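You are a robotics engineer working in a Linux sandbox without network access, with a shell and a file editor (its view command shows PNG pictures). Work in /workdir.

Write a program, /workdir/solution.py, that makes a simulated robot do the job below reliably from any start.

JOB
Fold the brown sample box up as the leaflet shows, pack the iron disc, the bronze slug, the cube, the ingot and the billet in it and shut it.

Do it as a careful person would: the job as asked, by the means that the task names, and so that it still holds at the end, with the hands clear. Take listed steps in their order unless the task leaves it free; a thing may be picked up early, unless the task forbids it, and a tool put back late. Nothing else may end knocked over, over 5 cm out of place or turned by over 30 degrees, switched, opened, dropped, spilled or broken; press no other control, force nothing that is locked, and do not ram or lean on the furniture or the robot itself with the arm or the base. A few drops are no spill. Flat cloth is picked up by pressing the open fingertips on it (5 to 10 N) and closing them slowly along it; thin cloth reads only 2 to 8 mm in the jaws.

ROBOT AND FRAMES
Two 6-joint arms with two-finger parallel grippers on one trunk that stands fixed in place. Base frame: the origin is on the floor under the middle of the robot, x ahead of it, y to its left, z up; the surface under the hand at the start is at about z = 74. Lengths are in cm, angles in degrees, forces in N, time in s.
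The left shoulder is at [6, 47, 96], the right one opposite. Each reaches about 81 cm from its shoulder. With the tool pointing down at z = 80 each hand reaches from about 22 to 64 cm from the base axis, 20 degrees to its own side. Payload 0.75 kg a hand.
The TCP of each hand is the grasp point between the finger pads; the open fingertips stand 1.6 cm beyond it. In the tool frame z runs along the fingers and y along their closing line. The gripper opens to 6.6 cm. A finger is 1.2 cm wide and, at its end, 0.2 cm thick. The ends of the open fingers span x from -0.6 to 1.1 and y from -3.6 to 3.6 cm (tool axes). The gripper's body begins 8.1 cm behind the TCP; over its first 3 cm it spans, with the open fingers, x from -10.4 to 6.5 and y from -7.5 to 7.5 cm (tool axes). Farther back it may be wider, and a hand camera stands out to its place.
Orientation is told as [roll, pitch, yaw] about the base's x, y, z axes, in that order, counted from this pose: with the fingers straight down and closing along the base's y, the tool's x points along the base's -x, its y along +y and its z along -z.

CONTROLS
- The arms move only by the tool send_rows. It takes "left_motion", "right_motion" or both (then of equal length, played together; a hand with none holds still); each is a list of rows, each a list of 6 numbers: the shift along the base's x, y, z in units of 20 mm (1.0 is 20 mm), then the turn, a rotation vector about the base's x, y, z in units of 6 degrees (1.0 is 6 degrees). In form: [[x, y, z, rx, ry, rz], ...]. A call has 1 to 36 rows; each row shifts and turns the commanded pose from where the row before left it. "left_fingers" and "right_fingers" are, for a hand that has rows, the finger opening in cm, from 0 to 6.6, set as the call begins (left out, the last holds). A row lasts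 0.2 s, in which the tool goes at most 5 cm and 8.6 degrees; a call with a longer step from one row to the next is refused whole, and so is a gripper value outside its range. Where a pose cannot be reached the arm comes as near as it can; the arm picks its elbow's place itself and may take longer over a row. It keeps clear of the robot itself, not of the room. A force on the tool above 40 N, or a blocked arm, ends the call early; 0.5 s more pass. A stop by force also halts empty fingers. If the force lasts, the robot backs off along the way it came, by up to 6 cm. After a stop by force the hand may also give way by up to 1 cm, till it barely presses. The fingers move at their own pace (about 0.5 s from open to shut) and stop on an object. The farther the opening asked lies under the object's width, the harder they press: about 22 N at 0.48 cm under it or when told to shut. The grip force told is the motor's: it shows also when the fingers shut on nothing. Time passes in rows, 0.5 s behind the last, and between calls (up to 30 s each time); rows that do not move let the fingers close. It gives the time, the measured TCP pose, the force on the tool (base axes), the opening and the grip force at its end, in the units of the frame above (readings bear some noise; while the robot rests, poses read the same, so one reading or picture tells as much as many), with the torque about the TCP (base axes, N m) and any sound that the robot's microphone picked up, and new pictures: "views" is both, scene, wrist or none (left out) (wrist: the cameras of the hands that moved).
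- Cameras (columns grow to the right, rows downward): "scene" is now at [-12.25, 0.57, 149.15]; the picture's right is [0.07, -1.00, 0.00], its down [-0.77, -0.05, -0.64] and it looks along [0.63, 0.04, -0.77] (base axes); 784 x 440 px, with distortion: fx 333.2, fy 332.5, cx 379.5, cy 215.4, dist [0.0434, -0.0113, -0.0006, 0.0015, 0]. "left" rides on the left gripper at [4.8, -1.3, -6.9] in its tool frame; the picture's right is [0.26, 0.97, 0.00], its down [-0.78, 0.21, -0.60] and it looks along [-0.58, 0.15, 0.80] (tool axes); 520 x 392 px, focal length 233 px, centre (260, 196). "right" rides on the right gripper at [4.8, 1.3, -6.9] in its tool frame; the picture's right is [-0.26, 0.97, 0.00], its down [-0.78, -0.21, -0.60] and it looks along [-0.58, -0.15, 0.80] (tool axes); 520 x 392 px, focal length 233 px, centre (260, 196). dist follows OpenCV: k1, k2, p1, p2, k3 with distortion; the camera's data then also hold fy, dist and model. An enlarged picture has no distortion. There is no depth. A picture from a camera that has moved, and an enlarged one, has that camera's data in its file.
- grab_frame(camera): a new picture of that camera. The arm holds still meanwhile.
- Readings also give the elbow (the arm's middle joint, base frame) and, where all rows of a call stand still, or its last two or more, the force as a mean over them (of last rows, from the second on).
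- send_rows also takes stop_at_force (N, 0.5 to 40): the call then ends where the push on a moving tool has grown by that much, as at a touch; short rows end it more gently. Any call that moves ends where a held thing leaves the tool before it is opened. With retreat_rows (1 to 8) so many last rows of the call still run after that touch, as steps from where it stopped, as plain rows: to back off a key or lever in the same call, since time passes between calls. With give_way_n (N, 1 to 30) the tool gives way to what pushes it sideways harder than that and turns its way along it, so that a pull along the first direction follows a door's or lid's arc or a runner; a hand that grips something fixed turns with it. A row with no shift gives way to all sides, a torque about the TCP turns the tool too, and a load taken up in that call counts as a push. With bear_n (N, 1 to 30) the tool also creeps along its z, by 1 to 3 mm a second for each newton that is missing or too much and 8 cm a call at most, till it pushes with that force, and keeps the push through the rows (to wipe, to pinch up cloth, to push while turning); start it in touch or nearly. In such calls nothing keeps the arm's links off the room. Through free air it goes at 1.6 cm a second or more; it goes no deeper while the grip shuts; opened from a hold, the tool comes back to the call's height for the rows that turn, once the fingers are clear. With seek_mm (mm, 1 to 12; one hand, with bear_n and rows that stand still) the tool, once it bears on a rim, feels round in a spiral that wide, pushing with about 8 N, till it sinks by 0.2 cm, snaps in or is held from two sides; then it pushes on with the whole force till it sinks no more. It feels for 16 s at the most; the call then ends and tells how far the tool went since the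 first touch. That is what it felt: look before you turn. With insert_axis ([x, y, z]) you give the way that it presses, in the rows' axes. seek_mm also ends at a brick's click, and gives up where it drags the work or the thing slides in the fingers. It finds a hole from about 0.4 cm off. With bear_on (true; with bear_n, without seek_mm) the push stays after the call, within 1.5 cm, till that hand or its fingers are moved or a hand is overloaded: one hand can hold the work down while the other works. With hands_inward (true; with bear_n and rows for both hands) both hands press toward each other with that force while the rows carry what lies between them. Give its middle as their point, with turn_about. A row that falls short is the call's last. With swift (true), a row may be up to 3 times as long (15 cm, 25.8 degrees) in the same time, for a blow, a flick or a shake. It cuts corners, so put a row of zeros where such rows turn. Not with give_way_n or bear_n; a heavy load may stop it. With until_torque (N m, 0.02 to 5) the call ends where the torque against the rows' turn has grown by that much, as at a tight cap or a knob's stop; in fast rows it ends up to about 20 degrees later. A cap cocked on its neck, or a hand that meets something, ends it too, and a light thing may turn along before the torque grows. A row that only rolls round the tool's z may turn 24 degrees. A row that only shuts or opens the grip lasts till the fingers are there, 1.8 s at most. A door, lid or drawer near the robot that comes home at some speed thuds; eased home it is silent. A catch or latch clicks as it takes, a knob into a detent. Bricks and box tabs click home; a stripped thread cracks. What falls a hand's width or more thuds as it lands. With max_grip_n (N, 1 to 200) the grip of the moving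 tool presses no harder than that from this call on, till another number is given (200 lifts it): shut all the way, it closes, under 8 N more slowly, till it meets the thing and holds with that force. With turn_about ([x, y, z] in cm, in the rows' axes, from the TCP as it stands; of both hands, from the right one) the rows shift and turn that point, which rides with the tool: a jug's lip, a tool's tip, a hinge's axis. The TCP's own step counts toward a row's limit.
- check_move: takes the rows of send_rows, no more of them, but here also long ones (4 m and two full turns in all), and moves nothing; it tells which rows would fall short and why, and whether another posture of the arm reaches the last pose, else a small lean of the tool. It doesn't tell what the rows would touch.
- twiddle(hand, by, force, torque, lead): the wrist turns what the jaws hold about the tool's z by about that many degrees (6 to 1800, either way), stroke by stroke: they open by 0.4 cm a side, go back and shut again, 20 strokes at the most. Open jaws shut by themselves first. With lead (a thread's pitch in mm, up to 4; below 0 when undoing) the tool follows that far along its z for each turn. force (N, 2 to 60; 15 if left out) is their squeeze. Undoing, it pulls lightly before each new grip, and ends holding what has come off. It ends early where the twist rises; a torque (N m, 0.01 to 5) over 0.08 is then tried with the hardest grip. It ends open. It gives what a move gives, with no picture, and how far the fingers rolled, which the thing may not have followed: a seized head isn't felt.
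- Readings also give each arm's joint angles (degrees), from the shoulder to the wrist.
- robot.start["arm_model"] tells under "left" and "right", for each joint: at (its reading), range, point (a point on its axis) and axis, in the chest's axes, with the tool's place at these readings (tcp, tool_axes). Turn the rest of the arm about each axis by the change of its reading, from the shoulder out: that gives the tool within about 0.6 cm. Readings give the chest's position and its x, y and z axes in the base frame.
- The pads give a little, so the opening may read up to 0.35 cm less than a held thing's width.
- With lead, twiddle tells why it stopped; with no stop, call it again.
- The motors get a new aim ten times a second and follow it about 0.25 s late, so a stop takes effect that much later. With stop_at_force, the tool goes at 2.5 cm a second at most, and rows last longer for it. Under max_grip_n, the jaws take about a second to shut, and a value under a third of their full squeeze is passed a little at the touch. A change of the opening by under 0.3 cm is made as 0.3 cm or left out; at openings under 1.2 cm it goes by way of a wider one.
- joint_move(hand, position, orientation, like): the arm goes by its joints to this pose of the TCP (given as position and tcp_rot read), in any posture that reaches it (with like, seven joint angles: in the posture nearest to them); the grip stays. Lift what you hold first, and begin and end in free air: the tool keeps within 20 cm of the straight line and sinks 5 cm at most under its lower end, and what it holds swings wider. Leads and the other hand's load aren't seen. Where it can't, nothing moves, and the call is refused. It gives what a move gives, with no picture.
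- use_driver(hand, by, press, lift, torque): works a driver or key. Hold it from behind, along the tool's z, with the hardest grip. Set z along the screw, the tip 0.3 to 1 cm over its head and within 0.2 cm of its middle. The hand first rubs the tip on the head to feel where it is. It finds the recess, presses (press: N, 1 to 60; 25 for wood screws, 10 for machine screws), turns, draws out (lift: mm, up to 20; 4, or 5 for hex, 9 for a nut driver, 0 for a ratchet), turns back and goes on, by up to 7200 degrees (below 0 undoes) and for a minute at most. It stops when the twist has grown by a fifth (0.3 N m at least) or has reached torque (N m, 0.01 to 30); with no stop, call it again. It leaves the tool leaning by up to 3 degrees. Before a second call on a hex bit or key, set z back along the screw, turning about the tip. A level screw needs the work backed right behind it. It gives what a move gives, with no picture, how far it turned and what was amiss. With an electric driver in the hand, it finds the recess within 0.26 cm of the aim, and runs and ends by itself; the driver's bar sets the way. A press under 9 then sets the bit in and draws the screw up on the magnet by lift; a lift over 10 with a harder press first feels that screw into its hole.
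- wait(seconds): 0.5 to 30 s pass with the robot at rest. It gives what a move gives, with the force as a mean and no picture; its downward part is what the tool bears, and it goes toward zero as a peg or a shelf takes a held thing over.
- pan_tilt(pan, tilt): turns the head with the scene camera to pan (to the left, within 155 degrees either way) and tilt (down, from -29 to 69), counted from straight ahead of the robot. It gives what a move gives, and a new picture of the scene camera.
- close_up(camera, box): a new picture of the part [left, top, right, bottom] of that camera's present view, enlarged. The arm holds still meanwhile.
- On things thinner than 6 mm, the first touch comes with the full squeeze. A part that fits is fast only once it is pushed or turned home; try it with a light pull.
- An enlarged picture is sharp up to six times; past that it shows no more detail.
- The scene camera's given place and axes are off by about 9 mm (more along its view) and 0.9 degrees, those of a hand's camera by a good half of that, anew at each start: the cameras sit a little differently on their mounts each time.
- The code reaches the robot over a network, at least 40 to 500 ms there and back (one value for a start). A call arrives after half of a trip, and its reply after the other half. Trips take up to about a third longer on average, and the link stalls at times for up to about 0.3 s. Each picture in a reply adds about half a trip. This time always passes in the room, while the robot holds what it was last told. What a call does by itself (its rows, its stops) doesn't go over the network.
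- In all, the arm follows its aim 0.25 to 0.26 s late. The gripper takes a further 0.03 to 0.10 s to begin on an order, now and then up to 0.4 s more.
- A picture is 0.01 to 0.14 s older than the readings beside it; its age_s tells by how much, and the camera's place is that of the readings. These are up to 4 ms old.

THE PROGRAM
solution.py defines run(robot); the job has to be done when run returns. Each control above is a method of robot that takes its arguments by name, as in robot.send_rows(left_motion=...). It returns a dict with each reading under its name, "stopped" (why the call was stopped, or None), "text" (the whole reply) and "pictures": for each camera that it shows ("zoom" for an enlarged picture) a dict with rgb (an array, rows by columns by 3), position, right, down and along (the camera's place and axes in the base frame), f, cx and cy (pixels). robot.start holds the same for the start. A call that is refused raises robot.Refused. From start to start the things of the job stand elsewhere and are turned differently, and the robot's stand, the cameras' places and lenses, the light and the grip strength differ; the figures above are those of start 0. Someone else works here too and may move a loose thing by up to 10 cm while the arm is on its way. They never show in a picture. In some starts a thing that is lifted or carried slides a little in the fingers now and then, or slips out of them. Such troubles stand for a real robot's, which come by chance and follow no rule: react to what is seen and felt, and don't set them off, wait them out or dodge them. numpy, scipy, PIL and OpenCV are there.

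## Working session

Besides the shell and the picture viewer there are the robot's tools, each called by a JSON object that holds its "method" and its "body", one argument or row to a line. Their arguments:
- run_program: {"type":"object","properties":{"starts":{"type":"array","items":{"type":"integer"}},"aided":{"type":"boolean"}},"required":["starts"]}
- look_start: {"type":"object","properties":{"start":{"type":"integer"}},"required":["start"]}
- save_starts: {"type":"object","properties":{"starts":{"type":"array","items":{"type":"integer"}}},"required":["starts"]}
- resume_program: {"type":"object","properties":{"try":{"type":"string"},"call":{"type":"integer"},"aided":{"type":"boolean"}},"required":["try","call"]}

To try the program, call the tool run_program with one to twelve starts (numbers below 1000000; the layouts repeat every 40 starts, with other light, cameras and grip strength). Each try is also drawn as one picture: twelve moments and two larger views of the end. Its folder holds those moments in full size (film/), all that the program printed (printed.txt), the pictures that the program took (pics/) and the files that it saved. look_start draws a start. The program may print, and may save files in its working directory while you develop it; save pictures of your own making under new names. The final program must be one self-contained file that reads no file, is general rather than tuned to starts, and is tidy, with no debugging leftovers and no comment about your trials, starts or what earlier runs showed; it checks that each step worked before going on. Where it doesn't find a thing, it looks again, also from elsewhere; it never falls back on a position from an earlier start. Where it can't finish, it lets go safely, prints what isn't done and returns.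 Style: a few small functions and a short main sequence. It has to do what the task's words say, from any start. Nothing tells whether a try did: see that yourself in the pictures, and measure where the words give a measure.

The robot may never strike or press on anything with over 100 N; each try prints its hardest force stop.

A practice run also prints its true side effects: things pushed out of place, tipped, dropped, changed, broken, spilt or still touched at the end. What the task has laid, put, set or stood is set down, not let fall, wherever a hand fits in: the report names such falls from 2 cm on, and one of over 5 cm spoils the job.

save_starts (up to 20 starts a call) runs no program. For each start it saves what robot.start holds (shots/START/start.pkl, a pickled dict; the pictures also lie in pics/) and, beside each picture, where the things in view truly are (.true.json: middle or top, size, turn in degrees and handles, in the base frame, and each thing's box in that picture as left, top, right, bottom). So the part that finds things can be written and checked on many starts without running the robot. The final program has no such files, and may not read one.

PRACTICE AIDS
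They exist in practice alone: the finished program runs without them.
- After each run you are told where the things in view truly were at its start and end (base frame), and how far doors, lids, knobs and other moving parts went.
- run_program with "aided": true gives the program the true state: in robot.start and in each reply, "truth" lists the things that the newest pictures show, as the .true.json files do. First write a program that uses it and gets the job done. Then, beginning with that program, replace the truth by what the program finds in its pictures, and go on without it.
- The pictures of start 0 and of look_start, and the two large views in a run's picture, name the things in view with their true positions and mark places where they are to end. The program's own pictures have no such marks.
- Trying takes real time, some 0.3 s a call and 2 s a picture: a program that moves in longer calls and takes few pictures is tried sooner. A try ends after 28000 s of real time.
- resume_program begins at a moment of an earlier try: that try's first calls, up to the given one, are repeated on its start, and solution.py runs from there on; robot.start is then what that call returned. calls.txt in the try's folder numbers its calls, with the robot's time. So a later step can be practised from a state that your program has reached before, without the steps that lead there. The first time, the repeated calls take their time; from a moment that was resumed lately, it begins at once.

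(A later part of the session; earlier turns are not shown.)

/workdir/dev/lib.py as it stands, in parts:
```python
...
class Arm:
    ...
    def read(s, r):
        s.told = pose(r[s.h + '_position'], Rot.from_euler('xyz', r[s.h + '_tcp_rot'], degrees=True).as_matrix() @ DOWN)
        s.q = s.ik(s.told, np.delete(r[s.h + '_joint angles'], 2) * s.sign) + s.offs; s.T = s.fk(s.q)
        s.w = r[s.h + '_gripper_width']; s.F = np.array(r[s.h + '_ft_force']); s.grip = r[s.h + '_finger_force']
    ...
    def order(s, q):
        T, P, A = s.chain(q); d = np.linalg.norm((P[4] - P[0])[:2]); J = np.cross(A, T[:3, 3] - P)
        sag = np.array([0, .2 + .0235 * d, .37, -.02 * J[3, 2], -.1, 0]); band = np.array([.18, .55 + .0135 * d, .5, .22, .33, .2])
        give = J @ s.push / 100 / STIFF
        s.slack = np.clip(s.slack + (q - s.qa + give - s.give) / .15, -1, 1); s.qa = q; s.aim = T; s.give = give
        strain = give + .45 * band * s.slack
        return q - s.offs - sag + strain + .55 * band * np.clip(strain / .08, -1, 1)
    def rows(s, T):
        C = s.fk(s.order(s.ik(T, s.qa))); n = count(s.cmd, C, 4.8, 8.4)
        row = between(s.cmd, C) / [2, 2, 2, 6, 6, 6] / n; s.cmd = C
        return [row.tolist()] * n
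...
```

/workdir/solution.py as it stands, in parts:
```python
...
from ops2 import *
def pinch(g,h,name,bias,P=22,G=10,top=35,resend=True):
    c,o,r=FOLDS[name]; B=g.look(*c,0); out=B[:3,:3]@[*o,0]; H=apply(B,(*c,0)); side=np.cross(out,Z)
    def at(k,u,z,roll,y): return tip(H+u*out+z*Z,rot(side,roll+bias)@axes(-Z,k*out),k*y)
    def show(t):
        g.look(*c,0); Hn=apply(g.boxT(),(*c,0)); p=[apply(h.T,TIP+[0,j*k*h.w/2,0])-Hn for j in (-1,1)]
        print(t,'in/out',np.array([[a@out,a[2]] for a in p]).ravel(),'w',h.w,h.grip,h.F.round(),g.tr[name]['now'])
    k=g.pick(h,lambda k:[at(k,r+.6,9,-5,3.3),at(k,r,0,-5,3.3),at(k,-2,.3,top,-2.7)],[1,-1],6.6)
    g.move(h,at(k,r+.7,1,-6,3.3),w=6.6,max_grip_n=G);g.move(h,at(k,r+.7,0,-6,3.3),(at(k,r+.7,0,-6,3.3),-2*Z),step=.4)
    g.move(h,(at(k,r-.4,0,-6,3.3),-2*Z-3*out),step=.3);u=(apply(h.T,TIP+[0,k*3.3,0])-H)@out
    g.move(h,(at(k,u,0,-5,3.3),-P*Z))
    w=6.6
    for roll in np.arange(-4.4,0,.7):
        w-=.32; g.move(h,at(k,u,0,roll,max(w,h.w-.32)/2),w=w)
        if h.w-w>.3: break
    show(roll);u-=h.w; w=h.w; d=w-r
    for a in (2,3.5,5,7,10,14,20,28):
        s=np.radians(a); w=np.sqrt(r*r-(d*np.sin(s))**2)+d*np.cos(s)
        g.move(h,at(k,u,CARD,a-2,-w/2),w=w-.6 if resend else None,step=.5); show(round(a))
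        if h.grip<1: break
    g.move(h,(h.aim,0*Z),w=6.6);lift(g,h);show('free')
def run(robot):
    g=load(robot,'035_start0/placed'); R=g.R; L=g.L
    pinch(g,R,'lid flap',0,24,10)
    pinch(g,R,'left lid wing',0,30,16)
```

{"method": "resume_program", "body": {
  "try": "035_start0",
  "call": 27,
  "aided": true
}}

```text
start 0: the program crashed; ended at 96 s after 55 calls; force stops 0; side effects: samples tray was pushed out of place; picture: runs/041_start0/film.png
truly, at the start (base frame, cm): brown sample box middle [40.3, -19.9, 74.1], turned -179.0 degrees; iron disc middle [47.8, 10.4, 75.9], turned -101.0 degrees; brown sample box inside top [40.3, -20.1, 74.3], turned -179.0 degrees; bronze slug middle [43.4, 18.3, 75.9], turned -94.0 degrees; cube middle [39.4, 10.2, 76.0], turned -87.0 degrees; ingot middle [35.0, 18.1, 75.9], turned -80.0 degrees; billet middle [31.0, 10.0, 75.9], turned -73.0 degrees; round robin board middle [39.2, 14.2, 74.5], turned -89.0 degrees; brown sample box inner wall middle [40.1, -4.4, 74.1], turned to 0.0 degrees (shut 90.0, open 0.0); brown sample box right side middle [28.9, -20.1, 74.1], turned to 0.0 degrees (shut 90.0, open 0.0); brown sample box right front ear middle [28.7, -9.4, 74.1], turned to -0.0 degrees (shut 90.0, open 0.0); brown sample box wall top middle [40.1, -6.9, 74.1], turned to -0.0 degrees (shut 90.0, open 0.0); brown sample box front wall middle [40.1, -9.5, 74.1], turned to -0.0 degrees (shut 90.0, open 0.0); brown sample box right back ear middle [29.0, -30.5, 74.1], turned to 0.0 degrees (shut 90.0, open 0.0); brown sample box back wall middle [40.4, -30.4, 74.1], turned to -0.0 degrees (shut 90.0, open 0.0); brown sample box left side middle [51.7, -19.8, 74.1], turned to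 0.0 degrees (shut 90.0, open 0.0)
truly, at the end (base frame, cm): brown sample box middle [39.7, -9.9, 74.2], turned 178.0 degrees; iron disc middle [49.9, 23.7, 75.9], turned -97.0 degrees; brown sample box inside top [39.7, -10.1, 74.3], turned 178.0 degrees; bronze slug middle [45.0, 31.3, 75.9], turned -90.0 degrees; cube middle [41.6, 22.9, 76.0], turned -82.0 degrees; ingot middle [36.5, 31.4, 75.9], turned -76.0 degrees; billet middle [33.2, 22.1, 75.9], turned -68.0 degrees; brown sample box left lid wing middle [49.3, -30.9, 74.2], turned to 0.2 degrees (shut 90.0, open 0.0); brown sample box lid middle [38.9, -30.3, 74.1], turned to 0.0 degrees (shut 90.0, open 0.0); brown sample box left back ear middle [50.7, -20.7, 74.2], turned to 0.1 degrees (shut 90.0, open 0.0); brown sample box lid flap middle [38.6, -39.7, 74.2], turned to 0.1 degrees (shut 90.0, open 0.0); brown sample box back wall middle [39.3, -20.4, 74.2], turned to -0.0 degrees (shut 90.0, open 0.0); brown sample box right lid wing middle [28.5, -30.2, 74.2], turned to 0.1 degrees (shut 90.0, open 0.0); brown sample box left side middle [51.1, -10.4, 74.2], turned to 0.0 degrees (shut 90.0, open 0.0); brown sample box right back ear middle [27.9, -19.9, 74.2], turned to 0.0 degrees (shut 90.0, open 0.0); sample box leaflet middle [75.5, -30.9, 87.3], turned -101.0 degrees
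truly, parts that move: brown sample box inner wall turns from 90 (shut) to 0 (open) degrees: 0 at the start, 0 to 0 on the way, 0 at the end; brown sample box right side turns from 90 (shut) to 0 (open) degrees: 0 at the start, 0 to 0 on the way, 0 at the end; brown sample box right front ear turns from 90 (shut) to 0 (open) degrees: -0 at the start, -0 to -0 on the way, -0 at the end; brown sample box wall top turns from 90 (shut) to 0 (open) degrees: -0 at the start, -0 to -0 on the way, -0 at the end; brown sample box front wall turns from 90 (shut) to 0 (open) degrees: -0 at the start, -0 to -0 on the way, -0 at the end; brown sample box right back ear turns from 90 (shut) to 0 (open) degrees: 0 at the start, 0 to 0 on the way, 0 at the end; brown sample box back wall turns from 90 (shut) to 0 (open) degrees: -0 at the start, -0 to -0 on the way, -0 at the end; brown sample box left side turns from 90 (shut) to 0 (open) degrees: 0 at the start, 0 to 0 on the way, 0 at the end
pick right -1 20 [  9.  11. 120.   7.  49.   5.]
touch in/out [-2.91  0.71  3.67  0.  ] w 6.61 0.0 [-6. -6.  6.] -0.0
-4.4 in/out [-2.84  0.51  3.64 -0.  ] w 6.5 0.1 [ 5.  3. 17.] -0.0
-3.7 in/out [-2.23  0.34  3.65 -0.04] w 5.89 0.0 [ 5. -1. 18.] -0.0
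-3.0 in/out [-1.85  0.24  3.65 -0.04] w 5.51 0.0 [ 2.  1. 14.] -0.0
-2.3 in/out [-1.7   0.25  3.65  0.01] w 5.36 2.9 [ 2.  0. 15.] 0.1
-1.6 in/out [-1.68  0.23  3.63  0.05] w 5.32 6.9 [-0.  0. 24.] 0.8
12 in/out [-1.69  0.28  3.04  1.02] w 4.79 0.0 [-0.  1. 16.] 0.0
23 in/out [-1.67  0.32  2.46  1.87] w 4.41 0.0 [-2.  0. 16.] 0.0
35 in/out [-1.7   0.35  1.98  2.64] w 4.33 0.1 [ 0. -1. 17.] 0.0
free in/out [-1.9   8.81  3.65 12.39] w 6.61 0.0 [-2. -0. -3.] 0.1
pick right -1 6 [ 19.  32.  84.   2.  68. -71.]
touch in/out [-2.98  0.73  3.59  0.02] w 6.61 0.1 [ 6.  2. -1.] 0.0
-4.4 in/out [-2.81  0.48  3.63 -0.03] w 6.46 0.2 [ 0.  1. 24.] 0.0
-3.7 in/out [-2.34  0.35  3.58 -0.01] w 5.93 0.0 [ 5.  3. 17.] 0.0
-3.0 in/out [-2.05  0.27  3.56 -0.03] w 5.62 0.0 [ 3.  1. 13.] 0.0
-2.3 in/out [-1.97  0.24  3.57 -0.03] w 5.55 4.7 [ 4.  2. 19.] 0.1
-1.6 in/out [-1.96  0.24  3.54  0.04] w 5.51 8.0 [ 4.  2. 20.] 1.3
12 in/out [-1.93  0.27  2.95  1.02] w 4.94 0.0 [ 4.  3. 18.] 0.0
23 in/out [-1.92  0.29  2.31  1.87] w 4.52 0.1 [ 2.  3. 18.] 0.1
35 in/out [-1.92  0.34  1.86  2.75] w 4.48 0.1 [-2.  1. 17.] 0.1
free in/out [-2.35  8.8   3.18 12.35] w 6.57 0.1 [ 0. -0. -4.] 0.2
pick right 1 -5 [ 38.  60.  31.   3.  92. 130.]
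Traceback (most recent call last):
  File "solution.py", line 26, in run
    pinch(g,R,'left side',0)
    ~~~~~^^^^^^^^^^^^^^^^^^^
  File "solution.py", line 9, in pinch
    k=g.pick(h,lambda k:[at(k,r+.6,9,-5,3.3),at(k,r,0,-5,3.3),at(k,-2,.3,top,-2.7)],[1,-1],6.6)
  File "/workdir/dev/lib.py", line 138, in pick
    if found[i][0] < 0: raise RuntimeError('out of reach')
                        ^^^^^^^^^^^^^^^^^^^^^^^^^^^^^^^^^^
RuntimeError: out of reach
```

```bash
cd /workdir && python3 - <<'E'
s=open('solution.py').read()
s=s.replace("np.linspace(0,top,4)[1:]","(2,3.5,5,7,10,14,20,28)").replace("w=w-.6,step=.5); show(round(a))","w=w-.6 if resend else None,step=.5); show(round(a))\n        if h.grip<1: break")
s=s.replace("top=35)","top=35,resend=True)").replace("; show(round(roll,1))","").replace(";show('touch')","").replace("    u-=h.w;","    show(roll);u-=h.w;")
s=s[:s.index("    pinch(g,R,'lid flap'")]+"    pinch(g,R,'lid flap',0,24,10)\n    pinch(g,R,'left lid wing',0,30,16)\n"
open('solution.py','w').write(s)
E
```

```text
(no output)
```

{"method": "resume_program", "body": {
  "try": "035_start0",
  "call": 27,
  "aided": true
}}

```text
start 0: the program ran to its end; ended at 97 s after 52 calls; force stops 0; side effects: samples tray was pushed out of place; picture: runs/042_start0/film.png
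truly, at the start (base frame, cm): brown sample box middle [40.3, -19.9, 74.1], turned -179.0 degrees; iron disc middle [47.8, 10.4, 75.9], turned -101.0 degrees; brown sample box inside top [40.3, -20.1, 74.3], turned -179.0 degrees; bronze slug middle [43.4, 18.3, 75.9], turned -94.0 degrees; cube middle [39.4, 10.2, 76.0], turned -87.0 degrees; ingot middle [35.0, 18.1, 75.9], turned -80.0 degrees; billet middle [31.0, 10.0, 75.9], turned -73.0 degrees; round robin board middle [39.2, 14.2, 74.5], turned -89.0 degrees; brown sample box inner wall middle [40.1, -4.4, 74.1], turned to 0.0 degrees (shut 90.0, open 0.0); brown sample box right side middle [28.9, -20.1, 74.1], turned to 0.0 degrees (shut 90.0, open 0.0); brown sample box right front ear middle [28.7, -9.4, 74.1], turned to -0.0 degrees (shut 90.0, open 0.0); brown sample box wall top middle [40.1, -6.9, 74.1], turned to -0.0 degrees (shut 90.0, open 0.0); brown sample box front wall middle [40.1, -9.5, 74.1], turned to -0.0 degrees (shut 90.0, open 0.0); brown sample box right back ear middle [29.0, -30.5, 74.1], turned to 0.0 degrees (shut 90.0, open 0.0); brown sample box back wall middle [40.4, -30.4, 74.1], turned to -0.0 degrees (shut 90.0, open 0.0); brown sample box left side middle [51.7, -19.8, 74.1], turned to 0.0 degrees (shut 90.0, open 0.0)
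truly, at the end (base frame, cm): brown sample box middle [39.4, -10.3, 74.2], turned 178.0 degrees; iron disc middle [49.9, 23.7, 75.9], turned -97.0 degrees; brown sample box inside top [39.4, -10.5, 74.3], turned 178.0 degrees; bronze slug middle [45.0, 31.3, 75.9], turned -90.0 degrees; cube middle [41.6, 22.9, 76.0], turned -82.0 degrees; ingot middle [36.5, 31.4, 75.9], turned -76.0 degrees; billet middle [33.2, 22.1, 75.9], turned -68.0 degrees; brown sample box left lid wing middle [49.0, -31.3, 74.2], turned to 0.1 degrees (shut 90.0, open 0.0); brown sample box lid middle [38.6, -30.6, 74.1], turned to 0.0 degrees (shut 90.0, open 0.0); brown sample box left back ear middle [50.4, -21.1, 74.2], turned to 0.1 degrees (shut 90.0, open 0.0); brown sample box lid flap middle [38.2, -40.1, 74.2], turned to 0.1 degrees (shut 90.0, open 0.0); brown sample box back wall middle [39.0, -20.7, 74.2], turned to -0.0 degrees (shut 90.0, open 0.0); brown sample box right lid wing middle [28.2, -30.5, 74.2], turned to 0.1 degrees (shut 90.0, open 0.0); brown sample box left side middle [50.8, -10.8, 74.2], turned to 0.0 degrees (shut 90.0, open 0.0); brown sample box right back ear middle [27.6, -20.2, 74.2], turned to 0.0 degrees (shut 90.0, open 0.0); sample box leaflet middle [75.5, -30.9, 87.3], turned -101.0 degrees
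truly, parts that move: brown sample box inner wall turns from 90 (shut) to 0 (open) degrees: 0 at the start, 0 to 0 on the way, 0 at the end; brown sample box right side turns from 90 (shut) to 0 (open) degrees: 0 at the start, 0 to 0 on the way, 0 at the end; brown sample box right front ear turns from 90 (shut) to 0 (open) degrees: -0 at the start, -0 to -0 on the way, -0 at the end; brown sample box wall top turns from 90 (shut) to 0 (open) degrees: -0 at the start, -0 to -0 on the way, -0 at the end; brown sample box front wall turns from 90 (shut) to 0 (open) degrees: -0 at the start, -0 to -0 on the way, -0 at the end; brown sample box right back ear turns from 90 (shut) to 0 (open) degrees: 0 at the start, 0 to 0 on the way, 0 at the end; brown sample box back wall turns from 90 (shut) to 0 (open) degrees: -0 at the start, -0 to -0 on the way, -0 at the end; brown sample box left side turns from 90 (shut) to 0 (open) degrees: 0 at the start, 0 to 0 on the way, 0 at the end
pick right -1 20 [  9.  11. 120.   7.  49.   5.]
-1.5999999999999996 in/out [-1.64  0.2   3.68  0.04] w 5.32 6.2 [-1.  2. 26.] 1.3
2 in/out [-1.63  0.25  3.65  0.23] w 5.28 8.6 [ 2.  1. 14.] 3.5
4 in/out [-1.64  0.26  3.64  0.36] w 5.28 8.1 [ 2.  1. 15.] 5.6
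5 in/out [-1.72  0.23  3.51  0.48] w 5.24 10.9 [ 0.  1. 18.] 7.7
7 in/out [-1.73  0.22  3.5   0.63] w 5.24 10.8 [ 0.  0. 16.] 10.5
10 in/out [-1.66  0.25  3.08  0.88] w 4.79 0.2 [-2.  0. 18.] 0.0
free in/out [-2.15  9.17  4.35 10.06] w 6.57 0.0 [-2.  0. -4.] 0.1
pick right -1 6 [ 19.  32.  85.   2.  68. -71.]
-1.5999999999999996 in/out [-2.03  0.22  3.56  0.02] w 5.59 12.7 [ 4.  3. 26.] 1.3
2 in/out [-2.05  0.23  3.54  0.22] w 5.59 12.7 [ 8.  3. 22.] 4.4
4 in/out [-2.04  0.24  3.5   0.37] w 5.55 12.1 [ 9.  2. 21.] 6.7
5 in/out [-2.05  0.27  3.49  0.55] w 5.55 12.1 [11.  4. 20.] 9.2
7 in/out [-2.04  0.25  3.49  0.7 ] w 5.55 12.0 [11.  4. 19.] 11.8
10 in/out [-2.03  0.24  2.83  0.85] w 4.9 0.1 [ 6.  4. 22.] 0.1
free in/out [-2.26  9.16  4.24 10.07] w 6.57 0.0 [-1. -1. -4.] 0.1
```

```bash
cd /workdir && python3 - <<'E'
s=open('solution.py').read()
s=s.replace("(2,3.5,5,7,10,14,20,28)","(3.5,7,9,11,14,20,28)").replace("h.w-w>.3: break","h.w-w>.45: break").replace("max(w,h.w-.32)/2","(h.w-.2)/2").replace("-4.4,0,.7","-3.7,0,.7")
s=s[:s.index("    pinch(g,R,'lid flap'")]+"    pinch(g,R,'lid flap',0,31,22)\n    pinch(g,R,'left lid wing',0,31,30)\n"
open('solution.py','w').write(s)
E
```

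```text
(no output)
```

{"method": "resume_program", "body": {
  "try": "035_start0",
  "call": 27,
  "aided": true
}}

```text
start 0: the program ran to its end; ended at 93 s after 47 calls; force stops 0; side effects: samples tray was pushed out of place; picture: runs/043_start0/film.png
truly, at the start (base frame, cm): brown sample box middle [40.3, -19.9, 74.1], turned -179.0 degrees; iron disc middle [47.8, 10.4, 75.9], turned -101.0 degrees; brown sample box inside top [40.3, -20.1, 74.3], turned -179.0 degrees; bronze slug middle [43.4, 18.3, 75.9], turned -94.0 degrees; cube middle [39.4, 10.2, 76.0], turned -87.0 degrees; ingot middle [35.0, 18.1, 75.9], turned -80.0 degrees; billet middle [31.0, 10.0, 75.9], turned -73.0 degrees; round robin board middle [39.2, 14.2, 74.5], turned -89.0 degrees; brown sample box inner wall middle [40.1, -4.4, 74.1], turned to 0.0 degrees (shut 90.0, open 0.0); brown sample box right side middle [28.9, -20.1, 74.1], turned to 0.0 degrees (shut 90.0, open 0.0); brown sample box right front ear middle [28.7, -9.4, 74.1], turned to -0.0 degrees (shut 90.0, open 0.0); brown sample box wall top middle [40.1, -6.9, 74.1], turned to -0.0 degrees (shut 90.0, open 0.0); brown sample box front wall middle [40.1, -9.5, 74.1], turned to -0.0 degrees (shut 90.0, open 0.0); brown sample box right back ear middle [29.0, -30.5, 74.1], turned to 0.0 degrees (shut 90.0, open 0.0); brown sample box back wall middle [40.4, -30.4, 74.1], turned to -0.0 degrees (shut 90.0, open 0.0); brown sample box left side middle [51.7, -19.8, 74.1], turned to 0.0 degrees (shut 90.0, open 0.0)
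truly, at the end (base frame, cm): brown sample box middle [39.4, -10.4, 74.2], turned 178.0 degrees; iron disc middle [49.9, 23.7, 75.9], turned -97.0 degrees; brown sample box inside top [39.4, -10.6, 74.3], turned 178.0 degrees; bronze slug middle [45.0, 31.3, 75.9], turned -90.0 degrees; cube middle [41.6, 22.9, 76.0], turned -82.0 degrees; ingot middle [36.5, 31.4, 75.9], turned -76.0 degrees; billet middle [33.2, 22.1, 75.9], turned -68.0 degrees; brown sample box left lid wing middle [49.1, -31.4, 74.2], turned to 1.4 degrees (shut 90.0, open 0.0); brown sample box lid middle [38.6, -30.7, 74.1], turned to 0.0 degrees (shut 90.0, open 0.0); brown sample box left back ear middle [50.4, -21.2, 74.2], turned to 0.1 degrees (shut 90.0, open 0.0); brown sample box lid flap middle [38.3, -40.1, 74.2], turned to 0.1 degrees (shut 90.0, open 0.0); brown sample box back wall middle [39.0, -20.8, 74.2], turned to -0.0 degrees (shut 90.0, open 0.0); brown sample box right lid wing middle [28.2, -30.6, 74.2], turned to 0.1 degrees (shut 90.0, open 0.0); brown sample box left side middle [50.8, -10.8, 74.2], turned to 0.0 degrees (shut 90.0, open 0.0); brown sample box right back ear middle [27.7, -20.3, 74.2], turned to 0.0 degrees (shut 90.0, open 0.0); sample box leaflet middle [75.5, -30.9, 87.3], turned -101.0 degrees
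truly, parts that move: brown sample box inner wall turns from 90 (shut) to 0 (open) degrees: 0 at the start, 0 to 0 on the way, 0 at the end; brown sample box right side turns from 90 (shut) to 0 (open) degrees: 0 at the start, 0 to 0 on the way, 0 at the end; brown sample box right front ear turns from 90 (shut) to 0 (open) degrees: -0 at the start, -0 to -0 on the way, -0 at the end; brown sample box wall top turns from 90 (shut) to 0 (open) degrees: -0 at the start, -0 to -0 on the way, -0 at the end; brown sample box front wall turns from 90 (shut) to 0 (open) degrees: -0 at the start, -0 to -0 on the way, -0 at the end; brown sample box right back ear turns from 90 (shut) to 0 (open) degrees: 0 at the start, 0 to 0 on the way, 0 at the end; brown sample box back wall turns from 90 (shut) to 0 (open) degrees: -0 at the start, -0 to -0 on the way, -0 at the end; brown sample box left side turns from 90 (shut) to 0 (open) degrees: 0 at the start, 0 to 0 on the way, 0 at the end
pick right -1 20 [  9.  11. 120.   7.  49.   5.]
-0.8999999999999995 in/out [-2.06  0.2   3.63  0.08] w 5.7 21.5 [-1. -0. 33.] 2.1
4 in/out [-2.08  0.25  3.62  0.37] w 5.7 13.1 [ 3.  0. 14.] 5.9
7 in/out [-2.04  0.27  3.56  0.71] w 5.62 11.5 [ 2.  0. 18.] 11.2
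9 in/out [-2.05  0.24  3.53  0.86] w 5.62 11.7 [ 1. -1. 19.] 14.1
11 in/out [-2.09  0.23  2.95  0.96] w 5.09 0.1 [-1.  0. 20.] 0.1
free in/out [-2.51  9.18  3.99 10.18] w 6.57 0.0 [-2.  0. -4.] 0.1
pick right -1 6 [ 19.  32.  85.   2.  68. -71.]
-1.5999999999999996 in/out [-2.46  0.24  3.51  0.05] w 5.97 12.9 [ 7.  3. 25.] 1.4
4 in/out [-2.45  0.25  3.47  0.4 ] w 5.93 12.7 [10.  4. 21.] 7.0
7 in/out [-2.43  0.26  3.44  0.73] w 5.89 12.0 [10.  4. 21.] 12.2
9 in/out [-2.43  0.26  3.38  0.94] w 5.85 11.0 [11.  4. 20.] 15.4
11 in/out [-2.44  0.27  2.74  1.02] w 5.24 0.1 [ 7.  4. 21.] 1.4
free in/out [-2.52  9.22  4.01 10.23] w 6.61 0.1 [ 0. -0. -3.] 1.4
```

```bash
cd /workdir && python3 - <<'E'
s=open('dev/lib.py').read()
a=s.index("        s.slack = np.clip(s.slack + (q - s.qa + give"); b=s.index("    def rows(s, T)")
s=s[:a]+"""        load = np.clip(give / .15, -1, 1)
        s.slack = np.clip(s.slack + (q - s.qa) / .15, -1, 1) * (1 - abs(load)) + load; s.qa = q; s.aim = T
        return q - s.offs - sag + band * s.slack + give
"""+s[b:]
open('dev/lib.py','w').write(s)
s=open('solution.py').read()
s=s.replace("(3.5,7,9,11,14,20,28)","(5,10,14,20,28)").replace("w=w-.6 if resend else None","w=w-1.5").replace("h.w-w>.45: break","h.grip>4: break")
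s=s[:s.index("    pinch(g,R,'lid flap'")]+"    pinch(g,R,'lid flap',0,28,20)\n    pinch(g,R,'left lid wing',0,28,30)\n"
open('solution.py','w').write(s)
E
```

```text
(no output)
```

{"method": "resume_program", "body": {
  "try": "035_start0",
  "call": 27,
  "aided": true
}}

```text
start 0: the program crashed; ended at 64 s after 18 calls; force stops 1, the hardest at 46 N; side effects: samples tray was pushed out of place; picture: runs/044_start0/film.png
truly, at the start (base frame, cm): brown sample box middle [40.3, -19.9, 74.1], turned -179.0 degrees; iron disc middle [47.8, 10.4, 75.9], turned -101.0 degrees; brown sample box inside top [40.3, -20.1, 74.3], turned -179.0 degrees; bronze slug middle [43.4, 18.3, 75.9], turned -94.0 degrees; cube middle [39.4, 10.2, 76.0], turned -87.0 degrees; ingot middle [35.0, 18.1, 75.9], turned -80.0 degrees; billet middle [31.0, 10.0, 75.9], turned -73.0 degrees; round robin board middle [39.2, 14.2, 74.5], turned -89.0 degrees; brown sample box inner wall middle [40.1, -4.4, 74.1], turned to 0.0 degrees (shut 90.0, open 0.0); brown sample box right side middle [28.9, -20.1, 74.1], turned to 0.0 degrees (shut 90.0, open 0.0); brown sample box right front ear middle [28.7, -9.4, 74.1], turned to -0.0 degrees (shut 90.0, open 0.0); brown sample box wall top middle [40.1, -6.9, 74.1], turned to -0.0 degrees (shut 90.0, open 0.0); brown sample box front wall middle [40.1, -9.5, 74.1], turned to -0.0 degrees (shut 90.0, open 0.0); brown sample box right back ear middle [29.0, -30.5, 74.1], turned to 0.0 degrees (shut 90.0, open 0.0); brown sample box back wall middle [40.4, -30.4, 74.1], turned to -0.0 degrees (shut 90.0, open 0.0); brown sample box left side middle [51.7, -19.8, 74.1], turned to 0.0 degrees (shut 90.0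, open 0.0)
truly, at the end (base frame, cm): brown sample box middle [40.0, -10.4, 74.2], turned 179.0 degrees; iron disc middle [49.9, 23.7, 75.9], turned -97.0 degrees; brown sample box inside top [40.0, -10.6, 74.3], turned 179.0 degrees; bronze slug middle [45.0, 31.3, 75.9], turned -90.0 degrees; cube middle [41.6, 22.9, 76.0], turned -82.0 degrees; ingot middle [36.5, 31.4, 75.9], turned -76.0 degrees; billet middle [33.2, 22.1, 75.9], turned -68.0 degrees; brown sample box lid flap middle [39.6, -40.2, 74.2], turned to 0.1 degrees (shut 90.0, open 0.0); brown sample box lid middle [39.7, -30.7, 74.1], turned to 0.0 degrees (shut 90.0, open 0.0); brown sample box left lid wing middle [50.1, -31.2, 74.2], turned to 0.1 degrees (shut 90.0, open 0.0); brown sample box right lid wing middle [29.3, -30.8, 74.2], turned to 0.1 degrees (shut 90.0, open 0.0); brown sample box back wall middle [39.9, -20.8, 74.2], turned to -0.0 degrees (shut 90.0, open 0.0); brown sample box left back ear middle [51.3, -20.9, 74.2], turned to 0.1 degrees (shut 90.0, open 0.0); brown sample box right back ear middle [28.5, -20.6, 74.2], turned to 0.0 degrees (shut 90.0, open 0.0); brown sample box left side middle [51.4, -10.6, 74.2], turned to 0.0 degrees (shut 90.0, open 0.0); brown sample box right side middle [28.6, -10.2, 74.2], turned to 0.0 degrees (shut 90.0, open 0.0)
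truly, parts that move: brown sample box inner wall turns from 90 (shut) to 0 (open) degrees: 0 at the start, 0 to 0 on the way, 0 at the end; brown sample box right side turns from 90 (shut) to 0 (open) degrees: 0 at the start, 0 to 0 on the way, 0 at the end; brown sample box right front ear turns from 90 (shut) to 0 (open) degrees: -0 at the start, -0 to -0 on the way, -0 at the end; brown sample box wall top turns from 90 (shut) to 0 (open) degrees: -0 at the start, -0 to -0 on the way, -0 at the end; brown sample box front wall turns from 90 (shut) to 0 (open) degrees: -0 at the start, -0 to -0 on the way, -0 at the end; brown sample box right back ear turns from 90 (shut) to 0 (open) degrees: 0 at the start, 0 to 0 on the way, 0 at the end; brown sample box back wall turns from 90 (shut) to 0 (open) degrees: -0 at the start, -0.1 to -0 on the way, -0 at the end; brown sample box left side turns from 90 (shut) to 0 (open) degrees: 0 at the start, 0 to 0 on the way, 0 at the end
pick right -1 20 [  9.  11. 120.   7.  49.   5.]
-1.5999999999999996 in/out [-1.96  0.21  3.65  0.03] w 5.62 5.9 [ 2.  1. 29.] 1.0
5 in/out [-1.31  0.22  3.59  0.45] w 4.9 17.8 [ 2. -2. 31.] 7.5
10 in/out [-1.1   0.26  3.47  0.86] w 4.6 10.8 [-1. -5. 22.] 12.8
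14 in/out [-1.04  0.28  2.91  1.07] w 4.03 0.0 [ 1. -1. 19.] 0.1
Traceback (most recent call last):
  File "solution.py", line 25, in run
    pinch(g,R,'lid flap',0,28,20)
    ~~~~~^^^^^^^^^^^^^^^^^^^^^^^^
  File "solution.py", line 22, in pinch
    g.move(h,(h.aim,0*Z),w=6.6);lift(g,h);show('free')
    ~~~~~~^^^^^^^^^^^^^^^^^^^^^
  File "/workdir/dev/lib.py", line 121, in move
    for i in range(0, len(rows), 36): s.took(s.robot.send_rows(**{h.h + '_motion': rows[i:i + 36]}, **kw), h)
                                      ~~~~~~^^^^^^^^^^^^^^^^^^^^^^^^^^^^^^^^^^^^^^^^^^^^^^^^^^^^^^^^^^^^^^^^^
  File "/workdir/dev/lib.py", line 112, in took
    raise RuntimeError('STOP ' + r['stopped'][:200])
RuntimeError: STOP stopped in row 2 (right hand): the force on the tool passed its limit at 46 N (the readings are from after the stop); the commanded pose is now the measured one
```

```bash
cd /workdir; ls; wc -l dev/*.py
```

```text
dev
geo.py
mont.py
pics
rect.py
runs
shots
show_true.py
solution.py
start0
   22 dev/an1.py
   16 dev/an2.py
   27 dev/an3.py
   26 dev/an4.py
   24 dev/an5.py
  105 dev/arm.py
   20 dev/cal0.py
   34 dev/carve.py
   43 dev/kin.py
  169 dev/lib.py
   78 dev/mot.py
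   53 dev/ops.py
   21 dev/ops2.py
   16 dev/plot.py
   15 dev/top.py
   60 dev/vis.py
  729 total
```

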